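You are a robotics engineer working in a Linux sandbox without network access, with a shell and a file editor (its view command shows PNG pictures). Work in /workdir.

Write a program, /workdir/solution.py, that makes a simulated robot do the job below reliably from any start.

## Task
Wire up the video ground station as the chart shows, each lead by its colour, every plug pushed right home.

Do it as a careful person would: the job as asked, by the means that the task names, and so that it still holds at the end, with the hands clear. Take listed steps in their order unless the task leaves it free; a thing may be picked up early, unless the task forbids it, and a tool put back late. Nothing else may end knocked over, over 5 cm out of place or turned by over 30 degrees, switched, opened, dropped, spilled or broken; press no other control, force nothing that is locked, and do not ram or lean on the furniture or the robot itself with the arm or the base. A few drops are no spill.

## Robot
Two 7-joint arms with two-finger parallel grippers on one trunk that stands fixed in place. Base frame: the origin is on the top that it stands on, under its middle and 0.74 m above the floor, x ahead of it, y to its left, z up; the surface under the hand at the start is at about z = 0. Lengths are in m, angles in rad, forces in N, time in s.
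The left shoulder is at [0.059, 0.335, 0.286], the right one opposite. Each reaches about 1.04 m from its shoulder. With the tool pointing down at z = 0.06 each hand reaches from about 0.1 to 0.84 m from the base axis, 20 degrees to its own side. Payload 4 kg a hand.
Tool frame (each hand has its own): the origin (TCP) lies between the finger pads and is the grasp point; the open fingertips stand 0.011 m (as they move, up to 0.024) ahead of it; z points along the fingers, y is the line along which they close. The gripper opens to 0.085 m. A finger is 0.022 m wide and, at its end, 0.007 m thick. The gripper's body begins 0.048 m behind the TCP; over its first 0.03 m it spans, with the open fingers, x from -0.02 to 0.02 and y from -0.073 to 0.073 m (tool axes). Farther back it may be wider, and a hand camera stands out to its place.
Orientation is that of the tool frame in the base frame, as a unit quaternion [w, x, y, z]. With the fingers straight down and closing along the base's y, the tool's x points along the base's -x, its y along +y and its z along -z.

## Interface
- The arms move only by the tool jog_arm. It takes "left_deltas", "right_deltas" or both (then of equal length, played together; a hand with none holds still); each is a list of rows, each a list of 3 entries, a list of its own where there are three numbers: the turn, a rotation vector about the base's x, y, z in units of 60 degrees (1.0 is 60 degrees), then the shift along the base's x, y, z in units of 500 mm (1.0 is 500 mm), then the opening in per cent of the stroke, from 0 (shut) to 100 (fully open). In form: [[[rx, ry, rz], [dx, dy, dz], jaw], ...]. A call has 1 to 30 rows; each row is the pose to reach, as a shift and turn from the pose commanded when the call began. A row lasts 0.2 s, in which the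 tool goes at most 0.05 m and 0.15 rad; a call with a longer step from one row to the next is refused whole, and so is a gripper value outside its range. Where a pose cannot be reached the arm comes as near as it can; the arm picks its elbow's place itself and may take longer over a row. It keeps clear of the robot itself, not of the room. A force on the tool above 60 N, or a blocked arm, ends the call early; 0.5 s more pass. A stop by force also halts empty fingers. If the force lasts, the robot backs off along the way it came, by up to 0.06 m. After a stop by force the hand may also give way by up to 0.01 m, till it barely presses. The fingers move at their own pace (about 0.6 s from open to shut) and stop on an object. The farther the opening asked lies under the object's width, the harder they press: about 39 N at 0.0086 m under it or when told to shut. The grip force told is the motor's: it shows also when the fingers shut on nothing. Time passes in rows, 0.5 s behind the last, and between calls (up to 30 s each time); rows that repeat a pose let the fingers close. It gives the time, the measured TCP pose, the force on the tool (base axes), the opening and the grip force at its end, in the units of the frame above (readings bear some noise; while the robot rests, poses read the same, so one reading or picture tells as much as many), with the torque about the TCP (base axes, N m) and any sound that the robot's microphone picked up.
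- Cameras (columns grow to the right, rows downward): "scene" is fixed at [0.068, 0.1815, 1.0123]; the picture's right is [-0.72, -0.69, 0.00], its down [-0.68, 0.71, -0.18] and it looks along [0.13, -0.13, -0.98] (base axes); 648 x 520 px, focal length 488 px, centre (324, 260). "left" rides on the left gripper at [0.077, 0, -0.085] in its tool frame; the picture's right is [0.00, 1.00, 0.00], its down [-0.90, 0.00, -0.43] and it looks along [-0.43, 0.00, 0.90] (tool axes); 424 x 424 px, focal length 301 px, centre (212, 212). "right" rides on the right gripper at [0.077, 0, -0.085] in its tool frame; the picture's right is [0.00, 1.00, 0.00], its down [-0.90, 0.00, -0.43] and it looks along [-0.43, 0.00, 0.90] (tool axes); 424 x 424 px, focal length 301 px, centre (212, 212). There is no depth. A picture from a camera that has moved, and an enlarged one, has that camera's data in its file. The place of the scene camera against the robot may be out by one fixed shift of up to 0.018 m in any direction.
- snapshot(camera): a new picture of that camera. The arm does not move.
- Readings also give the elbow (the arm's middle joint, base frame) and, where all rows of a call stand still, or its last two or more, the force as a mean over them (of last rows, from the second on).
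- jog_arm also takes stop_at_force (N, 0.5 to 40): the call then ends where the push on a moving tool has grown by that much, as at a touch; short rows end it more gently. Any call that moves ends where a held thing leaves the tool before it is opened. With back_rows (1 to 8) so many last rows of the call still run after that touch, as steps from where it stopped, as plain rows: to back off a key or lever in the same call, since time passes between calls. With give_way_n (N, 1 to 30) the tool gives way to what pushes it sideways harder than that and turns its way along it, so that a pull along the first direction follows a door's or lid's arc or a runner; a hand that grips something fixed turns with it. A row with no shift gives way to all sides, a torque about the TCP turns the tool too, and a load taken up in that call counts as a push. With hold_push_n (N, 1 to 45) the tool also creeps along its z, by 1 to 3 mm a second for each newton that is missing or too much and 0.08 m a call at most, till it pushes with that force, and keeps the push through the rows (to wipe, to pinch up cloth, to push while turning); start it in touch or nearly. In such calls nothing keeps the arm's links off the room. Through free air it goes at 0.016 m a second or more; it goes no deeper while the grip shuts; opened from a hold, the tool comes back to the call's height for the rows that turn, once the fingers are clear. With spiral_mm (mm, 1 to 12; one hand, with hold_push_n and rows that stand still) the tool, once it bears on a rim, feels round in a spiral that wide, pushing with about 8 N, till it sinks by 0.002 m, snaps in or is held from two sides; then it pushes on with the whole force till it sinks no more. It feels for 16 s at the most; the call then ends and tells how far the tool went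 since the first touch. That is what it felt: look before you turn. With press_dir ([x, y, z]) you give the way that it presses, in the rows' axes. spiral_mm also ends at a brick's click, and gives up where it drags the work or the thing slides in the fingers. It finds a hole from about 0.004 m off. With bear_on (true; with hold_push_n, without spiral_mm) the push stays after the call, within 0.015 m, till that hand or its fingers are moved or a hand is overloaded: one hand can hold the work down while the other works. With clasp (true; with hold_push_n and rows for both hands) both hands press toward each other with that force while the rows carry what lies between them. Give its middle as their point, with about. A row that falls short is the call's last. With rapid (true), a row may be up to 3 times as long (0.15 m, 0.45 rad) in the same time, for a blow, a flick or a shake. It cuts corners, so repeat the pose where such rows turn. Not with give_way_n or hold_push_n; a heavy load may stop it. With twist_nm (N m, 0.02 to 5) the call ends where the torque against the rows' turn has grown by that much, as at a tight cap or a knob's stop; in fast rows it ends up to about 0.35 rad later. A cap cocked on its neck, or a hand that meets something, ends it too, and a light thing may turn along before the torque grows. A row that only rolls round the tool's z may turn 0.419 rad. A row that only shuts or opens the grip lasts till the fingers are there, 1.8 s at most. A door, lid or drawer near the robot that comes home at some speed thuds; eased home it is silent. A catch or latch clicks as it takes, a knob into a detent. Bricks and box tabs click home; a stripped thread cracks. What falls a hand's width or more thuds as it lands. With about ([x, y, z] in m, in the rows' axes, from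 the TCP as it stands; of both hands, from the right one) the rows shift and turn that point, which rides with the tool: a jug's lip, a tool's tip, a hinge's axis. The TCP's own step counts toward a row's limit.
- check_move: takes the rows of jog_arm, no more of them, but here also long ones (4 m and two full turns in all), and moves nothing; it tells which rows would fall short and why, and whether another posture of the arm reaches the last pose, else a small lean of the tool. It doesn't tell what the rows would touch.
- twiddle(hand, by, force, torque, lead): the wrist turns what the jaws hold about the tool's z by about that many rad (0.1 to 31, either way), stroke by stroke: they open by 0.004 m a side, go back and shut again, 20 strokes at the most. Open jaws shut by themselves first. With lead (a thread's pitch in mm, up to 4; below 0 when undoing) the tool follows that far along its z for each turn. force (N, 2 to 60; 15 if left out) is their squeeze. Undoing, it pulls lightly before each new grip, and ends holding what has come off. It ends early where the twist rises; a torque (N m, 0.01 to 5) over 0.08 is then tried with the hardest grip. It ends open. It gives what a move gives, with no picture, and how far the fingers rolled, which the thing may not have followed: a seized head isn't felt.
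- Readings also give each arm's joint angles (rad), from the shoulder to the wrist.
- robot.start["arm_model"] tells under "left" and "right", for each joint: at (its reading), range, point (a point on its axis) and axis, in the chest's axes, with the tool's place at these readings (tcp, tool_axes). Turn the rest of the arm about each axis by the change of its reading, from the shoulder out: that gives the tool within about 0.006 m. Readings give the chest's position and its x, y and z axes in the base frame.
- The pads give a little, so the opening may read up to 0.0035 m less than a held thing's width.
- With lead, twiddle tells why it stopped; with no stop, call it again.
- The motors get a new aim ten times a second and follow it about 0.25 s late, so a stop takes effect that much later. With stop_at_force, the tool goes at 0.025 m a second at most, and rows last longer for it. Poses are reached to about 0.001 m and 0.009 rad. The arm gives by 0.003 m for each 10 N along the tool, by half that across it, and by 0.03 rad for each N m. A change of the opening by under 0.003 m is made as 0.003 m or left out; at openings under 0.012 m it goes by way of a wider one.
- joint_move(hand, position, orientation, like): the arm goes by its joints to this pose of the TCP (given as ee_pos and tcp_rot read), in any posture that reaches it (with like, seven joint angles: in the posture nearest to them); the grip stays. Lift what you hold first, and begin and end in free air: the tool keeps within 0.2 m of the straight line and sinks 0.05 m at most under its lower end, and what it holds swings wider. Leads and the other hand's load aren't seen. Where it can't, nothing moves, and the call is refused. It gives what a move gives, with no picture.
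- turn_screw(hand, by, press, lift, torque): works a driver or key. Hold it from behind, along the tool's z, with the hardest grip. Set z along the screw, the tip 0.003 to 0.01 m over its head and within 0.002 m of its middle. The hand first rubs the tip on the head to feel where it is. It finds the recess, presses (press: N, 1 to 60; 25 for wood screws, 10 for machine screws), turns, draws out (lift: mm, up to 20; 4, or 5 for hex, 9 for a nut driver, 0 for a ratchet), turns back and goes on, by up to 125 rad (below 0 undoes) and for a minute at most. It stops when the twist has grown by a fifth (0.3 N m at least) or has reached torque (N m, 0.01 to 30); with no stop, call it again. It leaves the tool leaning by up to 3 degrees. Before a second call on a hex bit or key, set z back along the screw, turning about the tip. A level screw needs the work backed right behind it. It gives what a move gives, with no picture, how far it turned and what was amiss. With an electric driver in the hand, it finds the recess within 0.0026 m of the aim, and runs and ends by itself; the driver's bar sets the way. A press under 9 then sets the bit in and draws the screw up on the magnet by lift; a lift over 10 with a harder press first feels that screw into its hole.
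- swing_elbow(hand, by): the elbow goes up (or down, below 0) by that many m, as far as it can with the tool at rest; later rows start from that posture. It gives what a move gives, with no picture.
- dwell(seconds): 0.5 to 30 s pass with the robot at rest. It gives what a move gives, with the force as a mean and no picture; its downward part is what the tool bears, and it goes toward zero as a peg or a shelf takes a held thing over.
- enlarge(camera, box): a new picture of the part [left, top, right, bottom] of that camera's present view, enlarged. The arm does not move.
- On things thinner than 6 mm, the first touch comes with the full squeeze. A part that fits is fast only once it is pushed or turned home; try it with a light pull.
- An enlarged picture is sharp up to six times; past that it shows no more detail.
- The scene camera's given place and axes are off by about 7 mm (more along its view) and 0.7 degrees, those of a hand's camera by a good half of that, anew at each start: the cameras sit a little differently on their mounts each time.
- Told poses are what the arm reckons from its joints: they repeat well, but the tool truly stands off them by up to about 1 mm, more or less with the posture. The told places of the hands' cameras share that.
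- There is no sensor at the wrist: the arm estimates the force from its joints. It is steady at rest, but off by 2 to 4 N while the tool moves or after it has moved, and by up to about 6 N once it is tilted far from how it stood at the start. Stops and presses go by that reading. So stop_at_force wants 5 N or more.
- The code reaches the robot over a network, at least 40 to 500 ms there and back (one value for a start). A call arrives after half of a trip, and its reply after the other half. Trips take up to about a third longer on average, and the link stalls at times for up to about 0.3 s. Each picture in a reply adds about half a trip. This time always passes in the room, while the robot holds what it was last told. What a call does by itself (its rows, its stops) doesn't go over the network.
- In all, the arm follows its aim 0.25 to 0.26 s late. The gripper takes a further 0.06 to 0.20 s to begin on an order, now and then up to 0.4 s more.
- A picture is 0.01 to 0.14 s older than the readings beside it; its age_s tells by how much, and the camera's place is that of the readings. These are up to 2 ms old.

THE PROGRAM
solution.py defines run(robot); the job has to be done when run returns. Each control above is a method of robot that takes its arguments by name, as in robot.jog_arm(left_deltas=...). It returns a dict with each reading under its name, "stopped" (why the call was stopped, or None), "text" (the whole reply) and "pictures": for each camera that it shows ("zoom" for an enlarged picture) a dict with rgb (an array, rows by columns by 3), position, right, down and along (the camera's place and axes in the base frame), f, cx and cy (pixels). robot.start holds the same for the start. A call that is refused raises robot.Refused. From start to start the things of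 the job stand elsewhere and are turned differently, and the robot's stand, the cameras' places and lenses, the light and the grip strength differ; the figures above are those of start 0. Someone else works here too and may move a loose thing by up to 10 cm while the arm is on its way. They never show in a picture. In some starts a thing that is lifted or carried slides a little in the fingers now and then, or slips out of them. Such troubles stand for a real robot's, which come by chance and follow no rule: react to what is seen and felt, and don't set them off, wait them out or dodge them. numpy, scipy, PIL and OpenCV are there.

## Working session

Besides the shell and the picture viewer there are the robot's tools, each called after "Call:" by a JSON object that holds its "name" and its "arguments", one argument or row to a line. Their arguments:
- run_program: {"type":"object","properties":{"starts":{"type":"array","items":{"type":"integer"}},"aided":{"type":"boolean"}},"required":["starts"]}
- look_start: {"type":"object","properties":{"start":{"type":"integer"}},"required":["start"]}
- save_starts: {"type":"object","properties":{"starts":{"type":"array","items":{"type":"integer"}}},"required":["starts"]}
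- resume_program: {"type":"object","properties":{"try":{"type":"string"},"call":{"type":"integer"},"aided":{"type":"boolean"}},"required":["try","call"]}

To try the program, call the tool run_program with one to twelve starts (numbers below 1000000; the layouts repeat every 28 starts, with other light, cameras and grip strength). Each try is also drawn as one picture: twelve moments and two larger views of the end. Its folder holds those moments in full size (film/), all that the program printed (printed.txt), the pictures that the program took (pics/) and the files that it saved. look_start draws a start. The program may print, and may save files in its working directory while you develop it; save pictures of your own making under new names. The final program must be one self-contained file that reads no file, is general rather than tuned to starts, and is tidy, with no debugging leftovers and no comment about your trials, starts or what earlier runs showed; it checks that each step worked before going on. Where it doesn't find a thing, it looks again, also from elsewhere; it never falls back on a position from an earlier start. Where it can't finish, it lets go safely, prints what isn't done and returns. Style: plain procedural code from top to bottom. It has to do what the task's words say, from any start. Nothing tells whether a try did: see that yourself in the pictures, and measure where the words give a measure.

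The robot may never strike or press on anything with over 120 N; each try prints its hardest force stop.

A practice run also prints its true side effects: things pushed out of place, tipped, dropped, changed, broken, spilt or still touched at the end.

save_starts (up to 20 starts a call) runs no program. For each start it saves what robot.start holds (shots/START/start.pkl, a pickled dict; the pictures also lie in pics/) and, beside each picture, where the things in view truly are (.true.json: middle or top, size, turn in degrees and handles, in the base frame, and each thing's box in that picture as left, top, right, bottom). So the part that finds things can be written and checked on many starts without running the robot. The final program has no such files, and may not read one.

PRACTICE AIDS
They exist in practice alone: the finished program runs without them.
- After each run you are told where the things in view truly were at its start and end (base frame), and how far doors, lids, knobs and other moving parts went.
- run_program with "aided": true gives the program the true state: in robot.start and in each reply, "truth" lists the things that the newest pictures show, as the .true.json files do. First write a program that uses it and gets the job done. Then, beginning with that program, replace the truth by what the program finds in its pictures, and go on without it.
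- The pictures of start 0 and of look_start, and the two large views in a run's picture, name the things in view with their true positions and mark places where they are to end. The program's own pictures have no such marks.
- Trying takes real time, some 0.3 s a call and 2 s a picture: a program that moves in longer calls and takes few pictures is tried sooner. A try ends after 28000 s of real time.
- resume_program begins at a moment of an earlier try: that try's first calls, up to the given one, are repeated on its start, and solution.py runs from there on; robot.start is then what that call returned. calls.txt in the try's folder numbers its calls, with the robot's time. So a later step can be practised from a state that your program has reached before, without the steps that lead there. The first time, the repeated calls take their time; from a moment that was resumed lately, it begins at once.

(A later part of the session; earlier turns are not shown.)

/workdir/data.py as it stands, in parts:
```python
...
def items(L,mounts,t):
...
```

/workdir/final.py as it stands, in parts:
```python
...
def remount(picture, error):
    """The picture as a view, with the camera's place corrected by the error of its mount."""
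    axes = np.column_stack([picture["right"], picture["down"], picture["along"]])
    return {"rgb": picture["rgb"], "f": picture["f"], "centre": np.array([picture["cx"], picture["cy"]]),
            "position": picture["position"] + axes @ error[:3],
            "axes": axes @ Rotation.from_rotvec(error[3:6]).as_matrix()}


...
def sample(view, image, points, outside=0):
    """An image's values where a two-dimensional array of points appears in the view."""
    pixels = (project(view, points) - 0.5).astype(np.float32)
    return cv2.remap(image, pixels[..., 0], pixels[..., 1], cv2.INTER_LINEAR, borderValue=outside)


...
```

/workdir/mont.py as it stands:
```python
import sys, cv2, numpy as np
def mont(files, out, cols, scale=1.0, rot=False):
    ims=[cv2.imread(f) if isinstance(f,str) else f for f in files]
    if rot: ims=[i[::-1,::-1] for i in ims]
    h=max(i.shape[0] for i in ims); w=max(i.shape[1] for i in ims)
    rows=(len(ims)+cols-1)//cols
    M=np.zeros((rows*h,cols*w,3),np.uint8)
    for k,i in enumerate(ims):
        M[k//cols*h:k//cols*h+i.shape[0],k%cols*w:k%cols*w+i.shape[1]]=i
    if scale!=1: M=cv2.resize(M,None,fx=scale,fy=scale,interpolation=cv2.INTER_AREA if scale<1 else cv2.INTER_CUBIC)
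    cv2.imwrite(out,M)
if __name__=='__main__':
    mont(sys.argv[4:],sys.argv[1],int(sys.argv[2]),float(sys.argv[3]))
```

```bash
cd /workdir && cat src/e_plug* src/f_find*; ls; ls tries 2>/dev/null | tail -30
```

```text
# ---------------------------------------------------------------- plugs
# A plug is (centre of its body, axes), with x along the pin.

def plug_at(centre, yaw):
    return np.array(centre, float), turn("z", yaw)


def heading(plug):
    """The plug's yaw, and its pitch with nose up above zero."""
    along = plug[1][:, 0]
    return np.arctan2(along[1], along[0]), np.arcsin(along[2])


def on_plug(plug, points):
    return plug[0] + np.asarray(points) @ plug[1].T


def hidden(job, view, points):
    """Whether the fingers, the station, the room or the robot's foot stand between the camera and each point."""
    right, down = np.moveaxis(project(view, points) - view["centre"], -1, 0) / view["f"]
    towards = view["position"] - points
    towards /= towards[..., 2:]
    blocked = [free_space(job, points + towards * rise) < (0.005 if rise == 0.04 else 0.001)
               for rise in (0, 0.007, 0.04, 0.075, 0.15, 0.19)]
    blocked.append(to_station(job["station"], points)[..., 0] > 0.09)
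    return np.any(blocked, 0) | (down > 0.11) & (np.abs(right) < 0.1 + 0.75 * down)


def lead_maps(view):
    """For each lead, an image that is near 1 where it has that lead's colour and near 0 on the table."""
    logs = np.log((cv2.GaussianBlur(view["rgb"].astype(np.float32), (0, 0), 0.6) + 4) / (view["table"] + 4))
    light = view["rgb"].max(2)
    small = cv2.resize(light, None, fx=0.25, fy=0.25, interpolation=cv2.INTER_AREA)
    around = cv2.resize(cv2.medianBlur(small, 2 * int(view["f"] / 60) + 1), light.shape[::-1]) + 4.0
    headroom = np.clip(np.log(259 / around), 0.18, 0.5)
    tint = np.dstack([-np.diff(logs), 0.35 * np.maximum(np.log((light + 4.0) / around), 0) / headroom])
    tints = np.reshape(list(LEAD_TINTS.values()), (-1, 3))
    lengths = np.linalg.norm(tints, axis=1)
    share = tint @ tints.T / lengths
    best = (share == share.max(2, keepdims=True)) & (share > 0.8 * np.linalg.norm(tint, axis=2, keepdims=True))
    maps = (np.clip((share / lengths - 0.2) / 0.4, 0, 1) * best * (light[..., None] > 45)).astype(np.float32)
    return {colour: np.maximum(maps[..., 2 * k], maps[..., 2 * k + 1]) for k, colour in enumerate(LEAD_TINTS)}


def plug_kernel(yaw, pitch):
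    """Weights that give 1 on a plug's outline from above and far less on a cable or a broad patch."""
    y, x = np.mgrid[-0.033:0.0331:pitch, -0.033:0.0331:pitch]
    along, across = x * np.cos(yaw) + y * np.sin(yaw), np.abs(y * np.cos(yaw) - x * np.sin(yaw))
    parts = (((np.abs(along) < 0.013) & (across < 0.0055), 0.8),
             ((np.abs(along + 0.021) < 0.005) & (across < 0.0025), 0.2),
             ((np.abs(along + 0.004) < 0.02) & (np.abs(across - 0.013) < 0.003), -0.7),
             ((np.abs(along - 0.025) < 0.005) & (across < 0.006), -0.25),
             ((np.abs(along + 0.023) < 0.003) & (np.abs(across - 0.008) < 0.002), -0.1))
    return sum(part * weight / part.sum() for part, weight in parts).astype(np.float32)


def spot_plugs(job, view, colour, centre, half):
    """(score, plug) for whatever looks like a loose plug of this colour in a square of the table, best first."""
    pitch = 0.0015
    size = int(2 * half / pitch)
    points = grid(np.r_[centre[:2] - half, 0.007], np.array([pitch, 0, 0]), np.array([0, pitch, 0]), size, size)
    image = sample(view, lead_maps(view)[colour], points)
    image[image > 0] *= ~hidden(job, view, points[image > 0])
    yaws = np.linspace(-np.pi, np.pi, 32, endpoint=False)
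    kernels = [plug_kernel(yaw, pitch) for yaw in yaws]
    scores = np.array([cv2.filter2D(image, -1, kernel, borderType=cv2.BORDER_CONSTANT) for kernel in kernels])
    best, found = scores.max(0), []
    while best.max() > 0.42 and len(found) < 6:
        row, column = np.unravel_index(best.argmax(), best.shape)
        plug = plug_at(np.r_[points[row, column, :2], 0.006], yaws[scores[:, row, column].argmax()])
        found.append((best.max(), plug))
        best[np.linalg.norm((points - plug[0]) @ plug[1] / [0.028, 0.011, 1], axis=2) < 1] = 0
    return found


def plug_shape():
    """Points on the rounded body and on the cone behind it, in the plug's frame."""
    ball = np.array([p for p in itertools.product((0, 0.5, 1), repeat=3) if max(p) == 1])
    ball = 0.002 * ball / np.linalg.norm(ball, axis=1, keepdims=True)
    body = np.vstack([(ball + [0.012, 0.004, 0.004]) * signs for signs in itertools.product((-1, 1), repeat=3)])
    angles = np.linspace(0, 2 * np.pi, 24, endpoint=False)
    cone = np.vstack([np.column_stack([np.full(24, x), radius * np.cos(angles), radius * np.sin(angles)])
                      for x, radius in ((-0.014, 0.0045), (-0.023, 0.003))])
    return body, cone


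def outline(view, plug):
    """Points of the plug (in its frame) that lie on its outline in the view, and the outward directions there."""
    scale = view["f"] / np.linalg.norm(plug[0] - view["position"])
    hulls, points, normals = [], [], []
    for part in plug_shape():
        pixels = project(view, on_plug(plug, part)).astype(np.float32)
        order = cv2.convexHull(pixels, returnPoints=False)[:, 0]
        order = np.r_[order, order[0]]
        hulls.append(pixels[order[:-1]])
        sides = np.diff(pixels[order], axis=0)
        run = np.r_[0, np.cumsum(np.linalg.norm(sides, axis=1))]
        places = np.arange(0, run[-1], 0.0008 * scale)
        side = sides[np.searchsorted(run, places, "right") - 1]
        points.append(np.column_stack([np.interp(places, run, values) for values in part[order].T]))
        normals.append(side[:, ::-1] * [1, -1] / np.linalg.norm(side, axis=1, keepdims=True))
    points, normals = np.vstack(points), np.vstack(normals)
    beyond = project(view, on_plug(plug, points)) + normals * 0.0008 * scale
    keep = np.all([[cv2.pointPolygonTest(hull, pixel, False) < 0 for pixel in beyond.tolist()] for hull in hulls], 0)
    for x, radius in ((-0.026, 0.0032), (0.018, 0.0036)):
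        keep &= np.linalg.norm(beyond - project(view, on_plug(plug, [x, 0, 0])), axis=1) > radius * scale
    return points[keep], normals[keep], scale


def find_edges(view, image, plug, reach):
    """Along the outline's normals, where the image falls off most steeply, and how much to trust each place."""
    points, normals, scale = outline(view, plug)
    steps = np.arange(-reach, reach + 1e-6, 0.00005)
    rays = project(view, on_plug(plug, points))[:, None] + normals[:, None] * steps[:, None] * scale
    pixels = (rays - 0.5).astype(np.float32)
    profiles = cv2.remap(image, pixels[..., 0], pixels[..., 1], cv2.INTER_LINEAR, borderMode=cv2.BORDER_REPLICATE)
    fall = -np.gradient(cv2.GaussianBlur(profiles, (0, 1), 3), axis=1)
    best = (fall * np.exp(-0.5 * (steps / reach) ** 2)).argmax(1)
    strength = fall[np.arange(len(best)), best]
    trust = np.clip(strength / (0.4 * np.percentile(strength, 75) + 1e-6), 0, 1) * (np.abs(steps[best]) < 0.9 * reach)
    return points, normals / scale, rays[np.arange(len(best)), best], trust


def fit_plug(views, colour, guess, spread, reach=0.004):
    """Fit the plug's outline to the views. The spread tells how far it may shift and turn (in its own axes)
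    from the guess. Gives the plug and, for each view, the share of its outline that was found."""
    images = [(view["rgb"] / view["table"] @ LEAD_CONTRASTS[colour]).astype(np.float32) for view in views]
    spread = np.r_[spread, 0.0003, np.full(2 * len(views), 0.0002 if len(views) > 1 else 1e-6)]

    def placed(values):
        change = values * spread
        return on_plug(guess, change[:3]), guess[1] @ Rotation.from_rotvec(change[3:6]).as_matrix()

    def misses(values):
        plug, swell, nudges = placed(values), values[6] * spread[6], (values * spread)[7:].reshape(-1, 2)
        return [((project(view, on_plug(plug, points) + view["axes"][:, :2] @ nudge) - pixels) * normals).sum(1) + swell
                for view, nudge, (points, normals, pixels, _) in zip(views, nudges, edges)]

    values = np.zeros(len(spread))
    for reach in (reach, 0.7 * reach, 0.002, 0.0012, 0.001):
        edges = [find_edges(view, image, placed(values), reach) for view, image in zip(views, images)]
        trust = np.concatenate([edge[3] for edge in edges])
        for _ in range(4):
            miss = np.concatenate(misses(values))
            steps = 0.01 * np.eye(len(values))
            slopes = np.column_stack([np.concatenate(misses(values + step)) - miss for step in steps]) / 0.01
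            weighted = slopes.T * trust / (1 + (miss / (0.2 * reach)) ** 2) / 0.0005 ** 2
            values = values - np.linalg.solve(weighted @ slopes + np.eye(len(values)), weighted @ miss + values)
    shares = [np.mean((np.abs(miss) < 0.0004) & (edge[3] > 0.5)) for miss, edge in zip(misses(values), edges)]
    return placed(values), shares


# ---------------------------------------------------------------- finding plugs

def overlook(job, x, y):
    """Bring a camera high above this place in front of the station. False if no hand gets there."""
    options = list(itertools.product((0.0, 0.4, -0.4), (0.0, -0.2), (0.0, 0.2, -0.2)))
    paths = [[aim(to_base(job["station"], [x, y, 0]), 0.39, 0.13, *angles)] for angles in options]
    return begin_path(job, paths, np.abs(options) @ [0.4, 1, 1]) is not None


def survey(job, place):
    """A view from high above the place (station frame), or from as near to it as a hand gets."""
    if not any(overlook(job, min(place[0], -0.06), place[1] * share) for share in (1.0, 0.8, 0.55, 0.3)):
        raise Trouble("no hand gets a view of the table")
    job["overview"] = look(job)
    return job["overview"]


def glances(job, place):
    """A view from above the place. If the table is washed out in it, enlarged parts follow, each exposed anew."""
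    if overlook(job, *place):
        view = look(job)
        if place == SURVEY_PLACES[0] or "overview" not in job:
            job["overview"] = view
        yield view
        size = len(view["rgb"])
        if np.percentile(view["rgb"][:size // 2].max(2), 80) > 215:
            for corner in itertools.product((0.0, 0.3, 0.6), (0.0, 0.25)):
                yield enlarged(job, size * np.array(corner), 0.4 * size)


def search(job, colour, wanted):
    """Look round until so many loose plugs of this colour are plainly seen. Gives them, the plainest first."""
    found = []
    for view in (view for place in SURVEY_PLACES for view in glances(job, place)):
        found += spot_plugs(job, view, colour, view["position"] + [0.06, 0, 0], 0.27)
        found.sort(key=lambda entry: -entry[0])
        found = [(score, plug) for k, (score, plug) in enumerate(found)
                 if all(np.linalg.norm(plug[0] - other[0]) > 0.012 for _, other in found[:k])]
        dbg(job, 'search', colour, round(view['f']), [(round(s, 2), to_station(job['station'], p[0])[:2], round(heading(p)[0], 2)) for s, p in found[:4]])
        if sum(score > 0.8 for score, _ in found) >= wanted:
            break
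    return [plug for _, plug in found]


def measure(job, colour, rough):
    """Look at a plug closely from three sides. Gives it (None if it isn't made out) and the cables round it."""
    options = list(itertools.product((0.0, 0.4, -0.4), (0.0, -0.2, -0.4, 0.2), ROLLS))
    paths = [[moved(aim(rough[0], 0.33, 0.17, *angles), turn("z", angles[0]) @ offset)
              for offset in ([0.04, 0.09, 0], [-0.07, 0, 0], [0.04, -0.09, 0])] for angles in options]
    index = begin_path(job, paths, np.abs(options) @ [0.4, 1, 1])
    if index is None:
        return None, None
    views = [look_closely(job, rough[0], 0.05)]
    for pose in paths[index][1:]:
        travel(job, pose)
        views.append(look_closely(job, rough[0], 0.05))
    guesses = [plug for _, plug in spot_plugs(job, views[1], colour, rough[0], 0.05)[:2]] + [rough]
    best, best_share = None, 0.0
    for guess, flip, rise in itertools.product(guesses, (0, np.pi), (0, 0.008)):
        guess = plug_at(guess[0] + rise * UP, heading(guess)[0] + flip)
        plug, shares = fit_plug(views, colour, guess, [0.01, 0.01, 0.006, 0.15, 0.15, 0.3])
        share = np.mean(shares) - np.linalg.norm(plug[0] - rough[0]) * 3
        if share > best_share:
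            best, best_share = plug, share
    dbg(job, 'measure', colour, job['hand'], round(best_share, 2), best and (best[0], np.degrees(heading(best))), truth=best)
    return (best, stray_cables(views, colour, best)) if best_share > 0.6 else (None, None)


def stray_cables(views, colour, plug):
    """Points round the plug where all views agree that a lead is, the plug itself left out."""
    x, y, z = np.meshgrid(*(np.arange(*span, 0.002) for span in ((-0.046, 0.046), (-0.025, 0.026), (0.001, 0.056))))
    points = plug[0] * [1, 1, 0] + np.stack([x, y, z], -1).reshape(len(x), -1, 3) @ turn("z", heading(plug)[0]).T
    covered, coloured = [], []
    for view in views:
        mask = np.zeros(view["rgb"].shape[:2], np.uint8)
        for part in plug_shape():
            cv2.fillConvexPoly(mask, cv2.convexHull(project(view, on_plug(plug, part)).astype(np.int32)), 1)
        covered.append(sample(view, cv2.dilate(mask, np.ones((9, 9), np.uint8)), points) > 0)
        coloured.append({name: sample(view, image, points) > 0.5 for name, image in lead_maps(view).items()})
    covered, below = np.array(covered), points[..., 2] < plug[0][2] + 0.005
    taken = np.zeros(points.shape[:2], bool)
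    for name in WIRING:
        seen = np.array([maps[name] for maps in coloured])
        if name == colour:
            taken |= (seen | covered).all(0) & (covered.sum(0) <= 1)
        else:
            taken |= (seen | covered & below).all(0) & seen.any(0)
    return points[taken]


def clutter(cables, pose):
    """How many of the points lie in the fingers' way to this pose, or between them."""
    local = (cables - pose[:3]) @ tool_axes(pose)
    return int(((np.abs(local[:, :2]) < [0.013, 0.0182]).all(1) & (local[:, 2] < FINGERTIP - 0.001)).sum())


def trace_cable(view, colour, plug):
    """Follow the cable from a plug's tail; gives (point, direction, length so far) along it."""
    image = cv2.GaussianBlur(lead_maps(view)[colour], (0, 0), 1.0)
    point, yaw = np.r_[on_plug(plug, [-0.022, 0, 0])[:2], 0.002], heading(plug)[0] + np.pi
    found, gap = [], 0
    for k in range(1, 45):
        yaws = yaw + np.linspace(-0.5, 0.5, 21)
        ways = np.column_stack([np.cos(yaws), np.sin(yaws), 0 * yaws])
        scores = sample(view, image, point + ways[:, None] * np.arange(0.003, 0.0125, 0.001)[:, None]).mean(1)
        best = (scores - 0.15 * np.abs(yaws - yaw)).argmax()
        point, yaw = point + 0.005 * ways[best], yaws[best]
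        gap = 0 if scores[best] > 0.25 else gap + 1
        if gap > 5:
            break
        if not gap:
            found.append((point, yaw, 0.022 + 0.005 * k))
    return found


def free_places(job, colour, wish, radius, loops=()):
    """Places that were clear in the last overview, near the wish, within the lead's length and if possible not
    under the loops of the given leads. They are in the station frame, the best first."""
    places = grid(np.array([-0.29, -0.35, 0.002]), np.array([0.003, 0, 0]), np.array([0, 0.003, 0]), 85, 220)
    view = job["overview"]
    taken = sample(view, np.max(list(lead_maps(view).values()), 0), to_base(job["station"], places), 1) > 0.4
    room = 0.003 * cv2.distanceTransform((~taken).astype(np.uint8), cv2.DIST_L2, 3)
    distance = np.linalg.norm((places - wish)[..., :2], axis=2)
    merit = np.minimum(room, 0.04) - 0.1 * distance - 0.03 * under_loop(places, loops)
    merit[(distance > radius) | (np.abs(places[..., 0] + 0.16) > 0.08) | (np.abs(places[..., 1] + 0.025) > 0.285)] = -1
    for index in job["seated"].keys() & WIRING[colour]:
        merit[np.linalg.norm(places - SOCKETS[index], axis=2) > CABLE_LENGTHS[colour] - 0.06] = -1
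    found = []
    while merit.max() > -1 and len(found) < 16:
        found.append(places[np.unravel_index(merit.argmax(), merit.shape)] * [1, 1, 0])
        merit[np.linalg.norm(places - found[-1], axis=2) < 0.03] = -1
    return found


def empty_sockets(job, colour):
    return [index for index in WIRING[colour] if index not in job["seated"]]


def finished_leads(job):
    return [colour for colour in WIRING if not empty_sockets(job, colour)]


def under_loop(places, colours, margin=0.04):
    """Whether places (station frame) lie where one of these leads hangs once it is plugged in."""
    under = np.zeros(places.shape[:-1], bool)
    for colour in colours:
        span = SOCKETS[list(WIRING[colour]), 1]
        under |= (places[..., 0] > -0.2) & (np.abs(places[..., 1] - span.mean()) < np.ptp(span) / 2 + margin)
    return under


def check_sockets(job):
    """Look closely at each plug that was put in. Gives (fault, socket, plug), the worst first. The fault grows
    as a plug stands proud or askew or is hard to make out: 1 is plainly wrong, infinity that it isn't seen at all."""
    findings, gaps = [], []
    top = grid(np.array([-0.011, -0.003, 0.006]), np.array([0.002, 0, 0]), np.array([0, 0.002, 0]), 12, 4)
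    for group in ((0, 1, 2), (3, 4, 5, 6), (7, 8, 9)):
        filled = [index for index in group if index in job["seated"]]
        y = SOCKETS[list(group), 1].mean()
        if filled and not any(overlook(job, -0.1, y * share) for share in (1.0, 0.7, 0.3)):
            raise Trouble("no hand gets a view of the sockets")
        for index in filled:
            home = plug_at(to_base(job["station"], SOCKETS[index] - [0.014, 0, 0]), job["station"][3])
            view = look_closely(job, home[0], 0.035)
            plug, (share,) = max((fit_plug([view], job["seated"][index], (on_plug(home, [out, 0, 0]), home[1]),
                                           [0.004, 0.002, 0.0003, 0.3, 0.02, 0.15]) for out in (0.0, -0.006)),
                                 key=lambda fit: fit[1][0])
            gaps.append((home[0] - plug[0]) @ home[1][:, 0])
            skew = wrap(heading(plug)[0] - job["station"][3])
            dbg(job, 'check', index, round(share, 2), round(1000 * gaps[-1], 1), round(np.degrees(skew), 1), truth=plug)
            if sample(view, lead_maps(view)[job["seated"][index]], on_plug(plug, top)).mean() < 0.6:
                findings.append((np.inf, index, home))
            else:
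                findings.append((max(abs(skew) / 0.1, (0.85 - share) / 0.35), index, plug))
    usual = np.clip(np.median(gaps or [0.0]), -0.001, 0.001)
    findings = [(max(fault, (gap - usual) / 0.002), index, plug) for gap, (fault, index, plug) in zip(gaps, findings)]
    return sorted(findings, key=lambda finding: -finding[0])


D.pkl
S.pkl
__pycache__
build.sh
cal.py
cal2.py
calls.py
chart.py
chk.py
chk2.py
chk3.py
ck.py
data.py
dev.py
e0.pkl
ed1.py
ed10.py
ed2.py
ed3.py
ed5.py
ed6.py
ed7.py
ed8.py
ed9.py
elb.py
ev.sh
ev1.py
ev2.py
ev3.py
ev4.py
ev5.py
final.py
final.sh
final_029.py
fp.pkl
hf.py
hf2.py
hf3.py
ik0.py
inl.py
jl.py
land.py
lay.py
lg.py
lib0.py
lu.py
m1.py
m2.py
m3.py
mkprobe.py
mkres.py
mkset.py
mont.py
other.py
pics
reach.py
reach2.py
reach3.py
reach4.py
reach5.py
reach6.py
rows.pkl
runs
sh.sh
shots
sim0.py
sm.sh
snd.py
solution.py
src
src_013
src_014
src_017
src_021
start0
stg.py
sub.py
t1.py
tint.py
tint2.py
tint3.py
tint4.py
tint5.py
top.py
v
var.py
vw.py
```

```bash
cd /workdir && ls runs | tail -30; cat calls.py; cat vw.py; ls runs/029_start517 | head; sed -n 360,385p runs/029_start517/calls.txt | cut -c1-330; cat runs/029_start517/printed.txt
```

```text
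024_start317
025_start401
025_start402
025_start404
025_start407
025_start410
025_start411
025_start412
025_start415
025_start418
025_start420
025_start423
025_start429
026_start420
027_start420
028_start420
029_start505
029_start506
029_start508
029_start509
029_start510
029_start511
029_start512
029_start515
029_start517
029_start518
029_start520
029_start521
030_start517
031_start517
import sys,pickle,numpy as np
L=pickle.load(open(f'/workdir/runs/{sys.argv[1]}/log.pkl','rb')); h=sys.argv[2]
for i in range(int(sys.argv[3]),int(sys.argv[4])+1):
    n,kw,r=L[i]; d=kw.get(h+'_deltas')
    if h+'_ee_pos' not in r: print(i,n); continue
    print(i,n[:5],d and (len(d),np.round(np.array(d[-1][1])*500).tolist(),d[-1][2]),r[h+'_ee_pos'],r[h+'_wrist_force'],r[h+'_width'],np.round(r[h+'_joint angles'],2).tolist(),r.get('heard') or '',(r['stopped'] or '')[:60])
import sys,pickle,cv2,numpy as np
from mont import mont
def pics(run,ns):
    L=pickle.load(open(f'/workdir/runs/{run}/log.pkl','rb')); out=[]
    for n in ns:
        k=n
        while not L[k][2].get('pictures'): k-=1
        im=cv2.imdecode(list(L[k][2]['pictures'].values())[0]['rgb'],1)[::-1,::-1,::-1].copy()
        cv2.putText(im,f'{run[4:]}:{k}',(4,18),0,0.6,(255,255,255),1); out.append(im)
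    return out
if __name__=='__main__':
    ims=[]
    for a in sys.argv[3:]:
        run,ns=a.split(':'); ims+=pics(run,[int(x) for x in ns.split(',')])
    mont(ims,'/workdir/v/a.png',int(sys.argv[1]),float(sys.argv[2]))
calls.txt
film
film.png
pics
printed.txt
solution.py
360 762.6 s enlarge
361 767.4 s joint_move
362 773.2 s joint_move
363 774.3 s jog_arm
364 774.5 s enlarge
365 775.9 s jog_arm
366 776.8 s jog_arm
367 777.7 s jog_arm
368 779.2 s jog_arm
369 780.5 s jog_arm
370 782.7 s jog_arm
371 784.8 s jog_arm
372 789.2 s joint_move
373 789.4 s snapshot
374 793.5 s joint_move
375 793.7 s enlarge
376 795.5 s jog_arm
377 795.7 s enlarge
378 797.4 s jog_arm
379 797.7 s enlarge
380 804.5 s joint_move
381 805.6 s jog_arm
382 805.8 s enlarge
383 807.0 s jog_arm
384 807.9 s jog_arm
385 808.8 s jog_arm
Setback: the fingers did not close on the plug alone
```

```bash
cd /workdir && cat ev.sh sh.sh build.sh final.sh; cat src/z_dev*; grep -h "Setback" runs/02[059]_*/printed.txt | sort | uniq -c
```

```text
for r in runs/$1; do echo "== $(basename $r)"; grep -h -E "#|TROUBLE|\] drag|\] shift${2:+|$2}" $r/dbg.txt | grep -v -E ' 0 False( None False)?$' | sed -E 's/[][(),]//g; s/\x27//g; s/ +/ /g; s/([0-9]\.[0-9]{3})[0-9]+/\1/g; s/ None False//; s/plug_in/in/; s/TROUBLE/T/' | cut -c1-${3:-80}; done
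grep -v -e clutter -e '] down' -e eased -e opened -e '] hover' -e '] shut 0.012 ' -e 'fell short' runs/$1/dbg.txt | sed -E 's/\(([0-9.]+), \(\[ *([^]]*)\]\), ([-0-9.]+)\)/\1@\2/g; s/  +/ /g; s/([0-9]\.[0-9]{3})[0-9]+/\1/g' | awk '/search/{print substr($0,1,100);next}{print substr($0,1,170)}'
cd /workdir/src; cat a_head.py b_plan.py c_move.py d_cam.py e_plug.py f_find.py g_act.py z_dev.py > ../solution.py; python -m pyflakes ../solution.py 2>/dev/null || python -m py_compile ../solution.py
cd /workdir/src; cat a_head.py b_plan.py c_move.py d_cam.py e_plug.py f_find.py g_act.py | grep -v 'dbg(' > ../final.py; cd ..; python -m pyflakes final.py 2>/dev/null || python -m py_compile final.py; awk 'length>120{print FILENAME": "FNR": "length}' final.py; wc -l final.py


import pickle as _pk, time as _tm
np.set_printoptions(precision=3, suppress=True, linewidth=250, legacy='1.25')
_out = []
class _Log:
    def __init__(s, r):
        s.r, s.start, s.Refused, s.n, s.log, s.truth = r, r.start, r.Refused, 0, [], []
        s.keep('start', {}, r.start)
    def keep(s, name, kw, rep):
        rep = dict(rep)
        if rep.get('pictures'):
            s.truth = rep.get('truth') or []
            rep['pictures'] = {k: {a: (cv2.imencode('.png', b, [16, 1])[1] if a == 'rgb' else b) for a, b in p.items()} for k, p in rep['pictures'].items()}
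        s.log.append((name, kw, rep))
    def __getattr__(s, name):
        def call(**kw):
            s.n += 1
            try: rep = getattr(s.r, name)(**kw)
            except s.r.Refused as e:
                s.log.append((name, kw, {'refused': str(e)})); _out.append('   REFUSED %d %s %s' % (s.n, name, e)); raise
            s.keep(name, kw, rep)
            if rep.get('heard') and 'snap' not in str(rep.get('heard')) or rep.get('stopped') and 'stop_at_force' not in kw:
                _out.append('   # %d %s %s | %s' % (s.n, name, rep.get('heard'), (rep.get('stopped') or '')[:110]))
            return rep
        return call
_run = run
_jobs = []
def dbg(job, *a, truth=None):
    s = '[%d] ' % job['robot'].n + ' '.join(str(x) for x in a).replace('array', '')
    T = [t for t in job['robot'].truth if 'plug' in t['name']]
    if truth is not None and T:
        t = min(T, key=lambda t: np.linalg.norm(truth[0] - t['centre']))
        e = 1000 * ((truth[0] - t['centre']) @ truth[1] + [0.0025 * ('video' in t['name']), 0, 0])
        s += ' ERR %s yaw %.1f pitch %.1f (tilt %s)' % (e.round(1), np.degrees(wrap(heading(truth)[0] - np.radians(t.get('yaw', 0) + 90))), np.degrees(heading(truth)[1]), t.get('tilt'))
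    _out.append(s)
    _jobs.append((job['robot'].n, a[0], {k: (dict(v) if isinstance(v, dict) else v) for k, v in job.items() if k in ('hand', 'seated', 'station', 'stations', 'mounts', 'pose', 'joints', 'hold')}, {h: c['table'] for h, c in job['cameras'].items()}, truth))
def run(robot):
    L = _Log(robot); t = _tm.time()
    try: _run(L)
    finally:
        print('real time', round(_tm.time() - t), 'calls', L.n, 'troubles', sum('TROUBLE' in s for s in _out))
        _pk.dump(L.log, open('log.pkl', 'wb')); _pk.dump(_jobs, open('jobs.pkl', 'wb')); open('dbg.txt', 'w').write('\n'.join(_out) + '\n')
      1 Setback: no hand can get at the red lead
      6 Setback: the fingers did not close on the plug alone
      2 Setback: the fingers met something on the way down
      3 Setback: the hand fell short of its goal
```

```bash
cd /workdir && ls runs/031_start517 runs/031_start517/pics | head -30; cat runs/031_start517/printed.txt; cat runs/031_start517/solution.py; ls runs/029_start517/pics | sed -n 95,125p; grep -h "\] shut" runs/02[05]_*/dbg.txt | awk '{print $3}' | sort | uniq -c
```

```text
runs/031_start517:
calls.txt
film
film.png
printed.txt
solution.py
{'stopped': 'stopped in row 1 (right hand): the force on the tool passed its limit at 90 N (the readings are from after the stop); the commanded pose is now the measured one', 'left_ee_pos': [0.4683, 0.3284, 0.7596], 'left_wrist_force': [1.9, -1.8, -0.3], 'left_width': 0.0216, 'right_ee_pos': [0.2583, 0.1896, 0.0274], 'right_tcp_rot': [0.092, 0.284, 0.954, -0.033], 'right_wrist_force': [4.0, 2.2, -1.2], 'right_width': 0.0021}
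def run(robot):
    print({k: v for k, v in robot.start.items() if k in ('stopped', 'heard', 'right_ee_pos', 'right_wrist_force', 'right_width', 'left_ee_pos', 'left_wrist_force', 'left_width', 'right_tcp_rot')})
187_zoom.json
187_zoom.png
197_right.json
197_right.png
199_zoom.json
199_zoom.png
201_zoom.json
201_zoom.png
203_zoom.json
203_zoom.png
209_zoom.json
209_zoom.png
215_zoom.json
215_zoom.png
224_left.json
224_left.png
228_left.json
228_left.png
230_zoom.json
230_zoom.png
232_zoom.json
232_zoom.png
234_zoom.json
234_zoom.png
236_left.json
236_left.png
243_zoom.json
243_zoom.png
255_zoom.json
255_zoom.png
263_right.json
      1 0.0012
      1 0.0015
      2 0.0016
      1 0.0019
      3 0.002
      1 0.0022
      1 0.0023
      2 0.0029
     11 0.0118
     66 0.0119
    164 0.012
     25 0.0121
     13 0.0122
      1 0.0123
      3 0.0124
      4 0.0125
      2 0.0167
      1 0.0173ls: cannot access 'runs/031_start517/pics': No such file or directory
```

```bash
cd /workdir && grep -h -E "\] (shut|down)" runs/025_start401/dbg.txt | head -24; grep -E "\] shut" runs/0{18,20,25}_*/dbg.txt | awk '$3<0.0100 || $3>0.0132' | cut -c1-160; grep -E "met something" runs/0{18,20,25}_*/dbg.txt | cut -c1-160
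```

```text
[45] down [ 0.079  0.039  0.229  0.295  0.509 -5.641] [1.3 1.7 2. ]
[46] shut 0.012 [ 0.179  0.339  0.429  0.569 -1.668 -3.887] [1.1 1.5 2.5]
[74] down [ 0.267  0.331  0.102 -1.22   4.099  2.838] [0.9 1.7 3.2]
[75] shut 0.012 [ 0.267  0.331 -0.198  5.094  4.109  2.853] [1.6 2.4 2. ]
[118] down [-0.594  0.131 -0.871  0.192  0.056  0.792] [-1.5 -0.1 -0.3]
[119] shut 0.012 [-0.694  0.131 -0.871  0.192  0.056  0.792] [-1.4 -0.1 -0.2]
[140] down [-0.141 -0.036  0.246  0.451 -1.15   1.156] [-0.5  0.7 -0.2]
[141] shut 0.012 [-0.341 -0.136  0.146  0.508  1.549  1.979] [-0.6  0.5  0.2]
[163] down [-0.382 -0.896  0.171 -3.521  2.027  5.098] [-1.6 -1.3 -1.1]
[164] shut 0.012 [-0.382 -0.996  0.371 -3.575  3.963  4.82 ] [-1.4 -1.5 -0.4]
[186] down [ 0.1   -0.276 -0.506 -1.44  -1.77  -2.364] [0.1 0.1 0.5]
[187] shut 0.012 [ 0.9    0.024 -0.206  3.888  4.501 -4.218] [-0.1 -0.3 -0.1]
[214] down [ 0.704 -0.169 -0.742  6.617 -5.563  2.027] [-0.7  0.2 -1. ]
[215] shut 0.012 [ 0.904  0.131  0.058  6.831 -3.817  4.235] [-0.8  0.3 -0.7]
[242] down [-0.833 -0.622 -0.467 -0.659 -0.589  5.349] [-0.5  0.8 -1.2]
[243] shut 0.012 [-0.733 -0.522 -0.367 -0.659 -0.589  5.349] [-0.4  0.7 -1. ]
[292] down [ 0.324 -0.601  0.197  0.765 -3.584 -0.468] [2.4 2.7 3.4]
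[293] shut 0.012 [ 0.224 -0.701  0.397  0.765 -3.584 -0.468] [2.6 3.2 3.6]
[337] down [-0.069  0.4   -0.641  0.388  0.874  2.773] [1.  2.6 2.2]
[338] shut 0.012 [-0.069  0.3    0.559  0.388  0.874  2.773] [0.  4.  2.4]
[368] down [ 1.025 -0.221 -0.299 -5.551 -1.378 -4.   ] [-1.5 -0.3 -0.5]
[369] shut 0.012 [ 1.025 -0.421 -0.399  3.508 -0.569 -3.025] [-1.2 -0.5 -0.2]
[404] down [-0.014 -0.031 -0.922  5.327 -1.626 -3.977] [1.6 3.6 2.3]
[405] shut 0.012 [ 0.286 -0.131  0.178  2.887 -1.565 -3.883] [-0.8  2.6  3.8]
runs/018_start335/dbg.txt:[339] shut 0.002 [ 0.176 -1.196  0.2    2.682 -1.999  0.036] [ 0.4 -2.6  1.7]
runs/020_start338/dbg.txt:[317] shut 0.0173 [ 0.023 -0.393  0.06   1.542  1.14   5.045] [0.3 0.9 1.2]
runs/020_start338/dbg.txt:[335] shut 0.0167 [-0.283  0.124 -0.316  2.638 -2.319  0.324] [-0.2  0.1  0.1]
runs/020_start338/dbg.txt:[351] shut 0.0167 [-0.538  0.386 -0.578  1.825 -1.269  0.372] [-1.   1.   0.1]
runs/020_start338/dbg.txt:[372] shut 0.002 [-0.04   0.621  0.1    1.809 -3.545  2.723] [-0.4 -0.2  2. ]
runs/020_start346/dbg.txt:[202] shut 0.0019 [-0.634 -0.213  0.353  0.149 -1.268 -0.418] [-1.3  0.1  0.5]
runs/020_start353/dbg.txt:[113] shut 0.0029 [ 0.151 -0.539  0.3    1.929 -0.     0.   ] [ 0.2 -0.2  2.1]
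runs/020_start353/dbg.txt:[220] shut 0.0029 [-0.363 -0.371  0.5    0.65   0.     0.   ] [-0.8  1.   1.6]
runs/020_start362/dbg.txt:[226] shut 0.002 [-0.501  0.019  0.553  3.156 -8.671  0.768] [ 2.4  0.  -0.7]
runs/020_start362/dbg.txt:[350] shut 0.0023 [-0.221 -0.283  0.353 -0.279  0.099 -1.45 ] [ 3.7  0.2 -0.2]
runs/025_start402/dbg.txt:[245] shut 0.0022 [-1.098  0.235 -0.147  0.275 -5.383  0.488] [-0.6 -0.1  3.7]
runs/025_start410/dbg.txt:[270] shut 0.0012 [ 0.926  0.85   0.7    0.038 -5.057  2.536] [0.  0.2 1.3]
runs/025_start418/dbg.txt:[239] shut 0.0016 [ 0.527  0.195  0.853  0.436 -1.798  0.98 ] [-0.2 -0.5  3.9]
runs/025_start418/dbg.txt:[356] shut 0.0016 [ 0.361  0.351  0.5   -4.207  3.208 -7.597] [-0.4 -0.5 -0.9]
runs/025_start420/dbg.txt:[269] shut 0.002 [ 0.513  0.476  0.4    0.623 -1.91   2.086] [-1.  -0.1 -0.5]
runs/025_start429/dbg.txt:[361] shut 0.0015 [-0.038 -0.204  0.3    4.888 -2.824  0.138] [0.2 1.8 0.7]
runs/018_start335/dbg.txt:[662] TROUBLE yellow the fingers met something on the way down
runs/020_start355/dbg.txt:[350] TROUBLE yellow the fingers met something on the way down
runs/025_start404/dbg.txt:[459] TROUBLE yellow the fingers met something on the way down
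```

```bash
cd /workdir && ls runs/029_start517/pics | tail -32 | grep png; cat mont.py; python - <<'E'
import cv2,glob
from mont import mont
fs=sorted(glob.glob('runs/029_start517/pics/*.png'))
i=[k for k,f in enumerate(fs) if '412_' in f][0]
ims=[]
for f in fs[i-4:i+4]:
    im=cv2.imread(f)[::-1,::-1,::-1].copy(); im=cv2.resize(im,(424,424)); cv2.putText(im,f[-13:],(4,18),0,0.6,(255,255,255),1); ims.append(im)
mont(ims,'v/a.png',4,1.0)
E
```

```text
452_zoom.png
453_zoom.png
454_zoom.png
456_zoom.png
457_zoom.png
458_zoom.png
471_zoom.png
472_zoom.png
473_zoom.png
475_zoom.png
476_zoom.png
477_zoom.png
478_zoom.png
480_zoom.png
481_zoom.png
483_zoom.png
import sys, cv2, numpy as np
def mont(files, out, cols, scale=1.0, rot=False):
    ims=[cv2.imread(f) if isinstance(f,str) else f for f in files]
    if rot: ims=[i[::-1,::-1] for i in ims]
    h=max(i.shape[0] for i in ims); w=max(i.shape[1] for i in ims)
    rows=(len(ims)+cols-1)//cols
    M=np.zeros((rows*h,cols*w,3),np.uint8)
    for k,i in enumerate(ims):
        M[k//cols*h:k//cols*h+i.shape[0],k%cols*w:k%cols*w+i.shape[1]]=i
    if scale!=1: M=cv2.resize(M,None,fx=scale,fy=scale,interpolation=cv2.INTER_AREA if scale<1 else cv2.INTER_CUBIC)
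    cv2.imwrite(out,M)
if __name__=='__main__':
    mont(sys.argv[4:],sys.argv[1],int(sys.argv[2]),float(sys.argv[3]))
```

View /workdir/v/a.png

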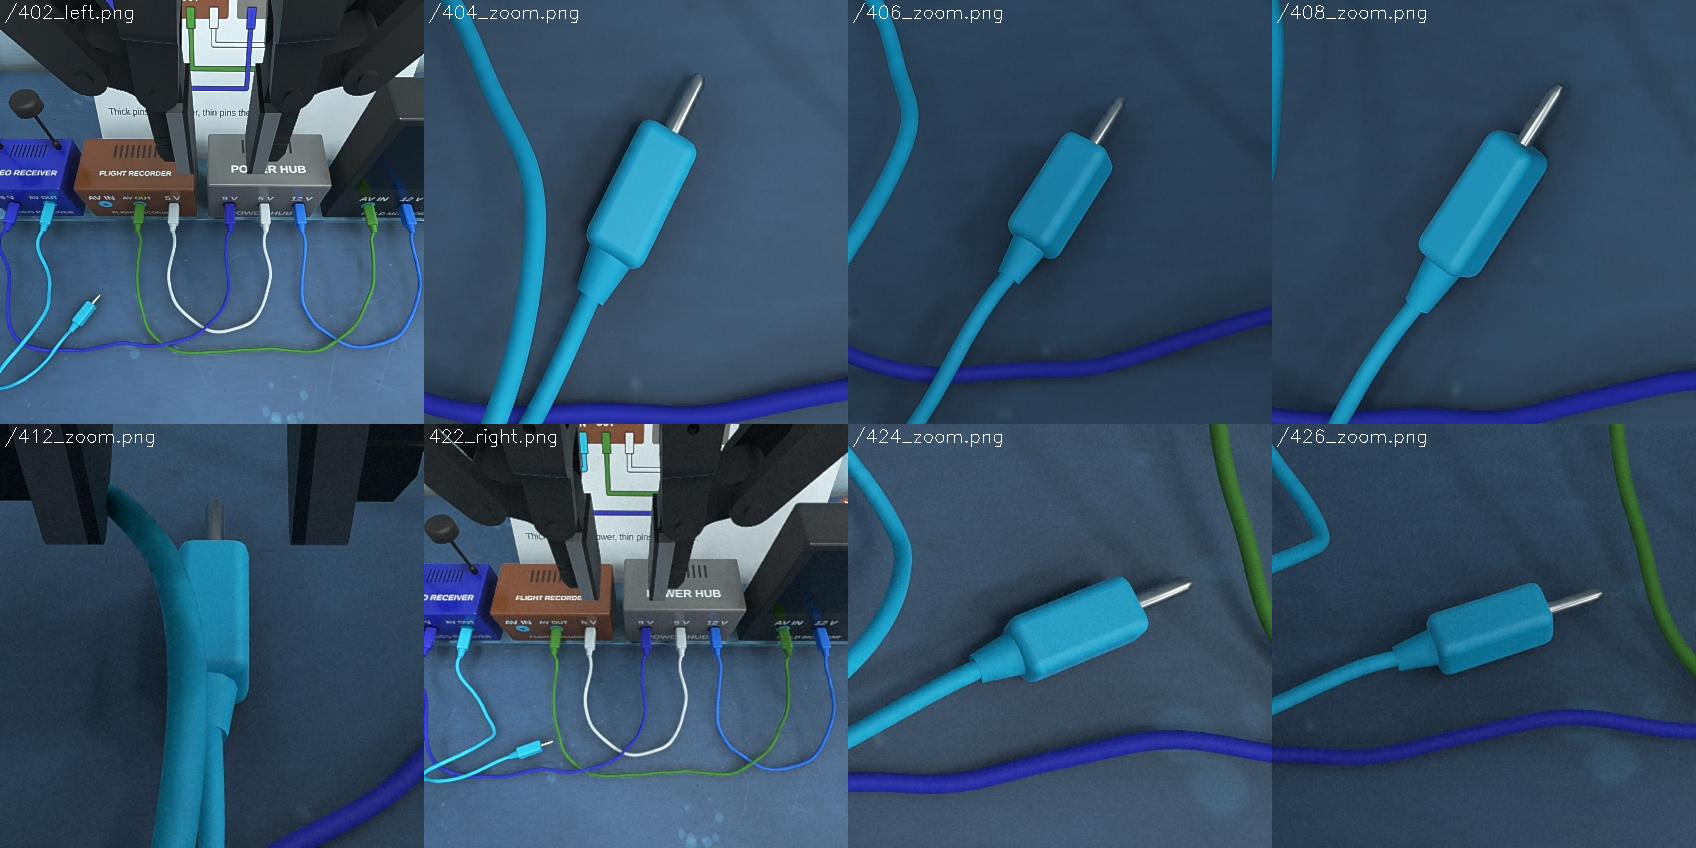

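```bash
cd /workdir && cat > solution.py <<'E'
def show(r):
    print({k: v for k, v in r.items() if k in ('stopped', 'heard', 'right_ee_pos', 'right_wrist_force', 'right_ft_torque', 'right_width', 'right_finger_force')})
def run(robot):
    show(robot.start)
    robot.snapshot(camera='right')
    for jaw in (12, 0):
        show(robot.jog_arm(right_deltas=[[[0,0,0],[0,0,0],jaw]]))
        robot.snapshot(camera='right')
E
```

```text
(no output)
```

Call:
{"name": "resume_program", "arguments": {
  "try": "029_start517",
  "call": 368
}}

```text
start 517: the program ran to its end; ended at 782 s after 5 calls; force stops 0; side effects: gs yellow lead a is still touched; gs yellow lead is still touched; picture: runs/032_start517/film.png
truly, at the start (base frame, m): white power lead middle [0.177, 0.396, 0.003]; white power plug middle [0.271, 0.402, 0.006], turned -102.0 degrees; white power plug middle [0.261, 0.353, 0.006], turned -102.0 degrees; green video lead middle [0.231, 0.218, 0.002]; green video plug middle [0.354, 0.22, 0.006], turned -101.0 degrees; green video plug middle [0.345, 0.171, 0.006], turned -101.0 degrees; orange power lead middle [0.224, 0.002, 0.002]; orange power plug middle [0.321, 0.034, 0.006], turned -89.0 degrees; orange power plug middle [0.325, -0.016, 0.006], turned -85.0 degrees; red power lead middle [0.197, -0.03, 0.004]; red power plug middle [0.308, -0.071, 0.006], turned -109.0 degrees; red power plug middle [0.287, -0.113, 0.006], turned -116.0 degrees; yellow video lead middle [0.105, -0.15, 0.003]; yellow video plug middle [0.199, -0.127, 0.006], turned -92.0 degrees; yellow video plug middle [0.198, -0.177, 0.006], turned -92.0 degrees; wiring chart middle [0.585, -0.015, 0.133], turned -90.0 degrees
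truly, at the end (base frame, m): white power lead middle [0.29, 0.025, 0.024]; white power plug middle [0.376, 0.082, 0.048], turned -90.0 degrees; white power plug middle [0.376, -0.03, 0.048], turned -90.0 degrees; green video lead middle [0.264, -0.012, 0.017]; green video plug middle [0.378, 0.125, 0.048], turned -90.0 degrees; green video plug middle [0.378, -0.16, 0.048], turned -90.0 degrees; orange power lead middle [0.281, -0.139, 0.024]; orange power plug middle [0.376, -0.073, 0.048], turned -90.0 degrees; orange power plug middle [0.376, -0.205, 0.048], turned -90.0 degrees; red power lead middle [0.267, 0.149, 0.027]; red power plug middle [0.376, 0.282, 0.048], turned 90.0 degrees; red power plug middle [0.376, 0.013, 0.048], turned -90.0 degrees; yellow video lead middle [0.254, 0.217, 0.025]; yellow video plug middle [0.268, 0.186, 0.006], turned 66.0 degrees; yellow video plug middle [0.378, 0.237, 0.047], turned -86.0 degrees; wiring chart middle [0.585, -0.015, 0.133], turned -90.0 degrees
{'stopped': None, 'right_ee_pos': [0.2576, 0.1922, 0.0289], 'right_wrist_force': [3.1, 2.1, 0.2], 'right_ft_torque': [-0.19, 0.18, 0.13], 'right_width': 0.0221, 'right_finger_force': 0.9}
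{'stopped': None, 'right_ee_pos': [0.2587, 0.1927, 0.0287], 'right_wrist_force': [2.4, 2.9, 0.3], 'right_ft_torque': [-0.19, -0.2, 0.12], 'right_width': 0.0128, 'right_finger_force': 12.9}
{'stopped': None, 'right_ee_pos': [0.2574, 0.1932, 0.0311], 'right_wrist_force': [1.7, 1.7, 3.6], 'right_ft_torque': [-0.1, -0.11, 0.13], 'right_width': 0.012, 'right_finger_force': 44.2}
```

```bash
cd /workdir && cp final.py solution.py; ls runs | tail -2; ls runs/032*/pics
```

```text
031_start517
032_start517
418_right.json
418_right.png
420_right.json
420_right.png
422_right.json
422_right.png
```

```bash
cd /workdir && python - <<'E'
import cv2,glob
from mont import mont
fs=sorted(glob.glob('runs/032_start517/pics/*.png'))
ims=[cv2.imread(f)[::-1,::-1].copy()[40:300,90:334] for f in fs]
mont(ims,'v/a.png',3,2.2)
E
```

```text
(no output)
```

View /workdir/v/a.png

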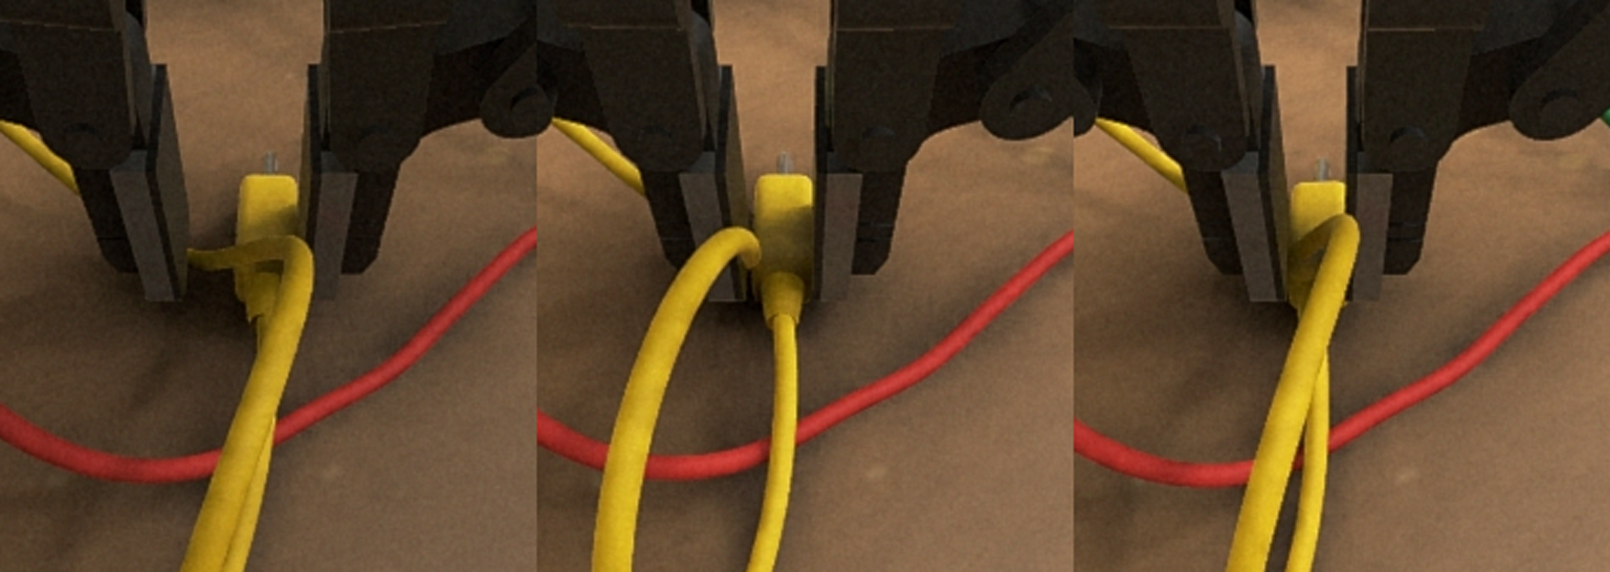

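```bash
cd /workdir && cat runs/029_start517/pics/404_zoom.json; python - <<'E'
import cv2,glob,json,numpy as np
np.set_printoptions(precision=3,suppress=True,linewidth=200)
def load(n):
    f=glob.glob(f'runs/029_start517/pics/{n}_*.png')[0]; j=json.load(open(f[:-3]+'json')); im=cv2.imread(f).astype(float)
    return j,im
import final as F
V=[]
for n in (402,404,406,408,412):
    j,im=load(n); print(n,{k:j[k] for k in j if k in('position','f','cx','cy','focal_length_px','centre')})
E
```

```text
{"position": [0.2438, 0.1997, 0.3206], "right": [-0.0032, 0.9695, 0.245], "down": [0.9029, -0.1025, 0.4175], "along": [0.4299, 0.2226, -0.8751], "f": 1344.9, "cx": 656.1, "cy": 776.6, "age_s": 0.025}402 {'position': [0.2176, 0.0307, 0.3866], 'f': 301.3, 'cx': 212.0, 'cy': 212.0}
404 {'position': [0.2438, 0.1997, 0.3206], 'f': 1344.9, 'cx': 656.1, 'cy': 776.6}
406 {'position': [0.1338, 0.1105, 0.3209], 'f': 1485.6, 'cx': 241.6, 'cy': 320.5}
408 {'position': [0.2454, 0.0189, 0.3211], 'f': 1521.0, 'cx': -171.6, 'cy': 848.0}
412 {'position': [0.1715, 0.2475, 0.1475], 'f': 1082.7, 'cx': 183.3, 'cy': 176.1}
```

```bash
cd /workdir && python - <<'E'
import cv2,glob,json,numpy as np
np.set_printoptions(precision=3,suppress=True,linewidth=200)
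import final as F
def load(n):
    f=glob.glob(f'runs/029_start517/pics/{n}_*.png')[0]; j=json.load(open(f[:-3]+'json')); j['rgb']=cv2.imread(f)[...,::-1].copy()
    j={k:np.array(v) if isinstance(v,list) else v for k,v in j.items()}
    return F.remount(j,np.zeros(6))
V={n:load(n) for n in (402,404,406,408,412)}
def mask(v):
    r=v['rgb'].astype(float); return (((r[...,1]+4)/(r[...,2]+4)>2.0)&(r[...,1]/(r[...,0]+1)>0.7)).astype(np.uint8)
x,y,z=np.meshgrid(np.arange(0.12,0.38,0.002),np.arange(0.12,0.32,0.002),np.arange(0.016,0.12,0.002))
P=np.stack([x,y,z],-1).reshape(len(x),-1,3)
for combo in ((404,406,408),(404,406,402),(404,402,412),(404,406,412)):
    ok=np.ones(P.shape[:2],bool)
    for n in combo: ok&=F.sample(V[n],cv2.dilate(mask(V[n]),np.ones((3,3),np.uint8)),P)>0
    Q=P[ok]; print(combo,len(Q))
    for xx in np.unique((Q[:,0]*100).round()):
        q=Q[(Q[:,0]*100).round()==xx]; print('  ',np.median(q,0),len(q),q[:,2].min().round(3),q[:,2].max().round(3))
E
```

```text
(404, 406, 408) 506
   [0.224 0.206 0.017] 2 0.016 0.018
   [0.229 0.202 0.018] 20 0.016 0.022
   [0.241 0.195 0.016] 16 0.016 0.02
   [0.252 0.186 0.02 ] 97 0.016 0.034
   [0.26  0.182 0.022] 198 0.016 0.036
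   [0.268 0.178 0.02 ] 120 0.016 0.052
   [0.28  0.21  0.044] 22 0.04 0.048
   [0.29  0.214 0.042] 26 0.038 0.046
   [0.296 0.216 0.04 ] 5 0.036 0.042
(404, 406, 402) 1138
   [0.223 0.206 0.016] 4 0.016 0.018
   [0.232 0.204 0.07 ] 75 0.016 0.086
   [0.24  0.201 0.068] 120 0.016 0.088
   [0.25  0.19  0.034] 286 0.016 0.1
   [0.26  0.184 0.026] 275 0.016 0.066
   [0.268 0.18  0.026] 187 0.016 0.064
   [0.28  0.21  0.046] 84 0.034 0.06
   [0.29  0.214 0.042] 90 0.03 0.056
   [0.296 0.218 0.038] 17 0.03 0.042
(404, 402, 412) 165
   [0.23  0.212 0.068] 55 0.06 0.078
   [0.238 0.208 0.06 ] 24 0.054 0.066
   [0.254 0.194 0.02 ] 7 0.016 0.05
   [0.26 0.19 0.02] 46 0.016 0.05
   [0.268 0.186 0.02 ] 27 0.016 0.048
   [0.284 0.214 0.04 ] 3 0.038 0.046
   [0.286 0.214 0.04 ] 3 0.038 0.044
(404, 406, 412) 66
   [0.232 0.21  0.066] 15 0.062 0.07
   [0.238 0.208 0.062] 15 0.056 0.066
   [0.26  0.206 0.046] 17 0.016 0.05
   [0.268 0.206 0.042] 12 0.016 0.048
   [0.284 0.214 0.04 ] 3 0.038 0.046
   [0.287 0.214 0.039] 4 0.032 0.044
```

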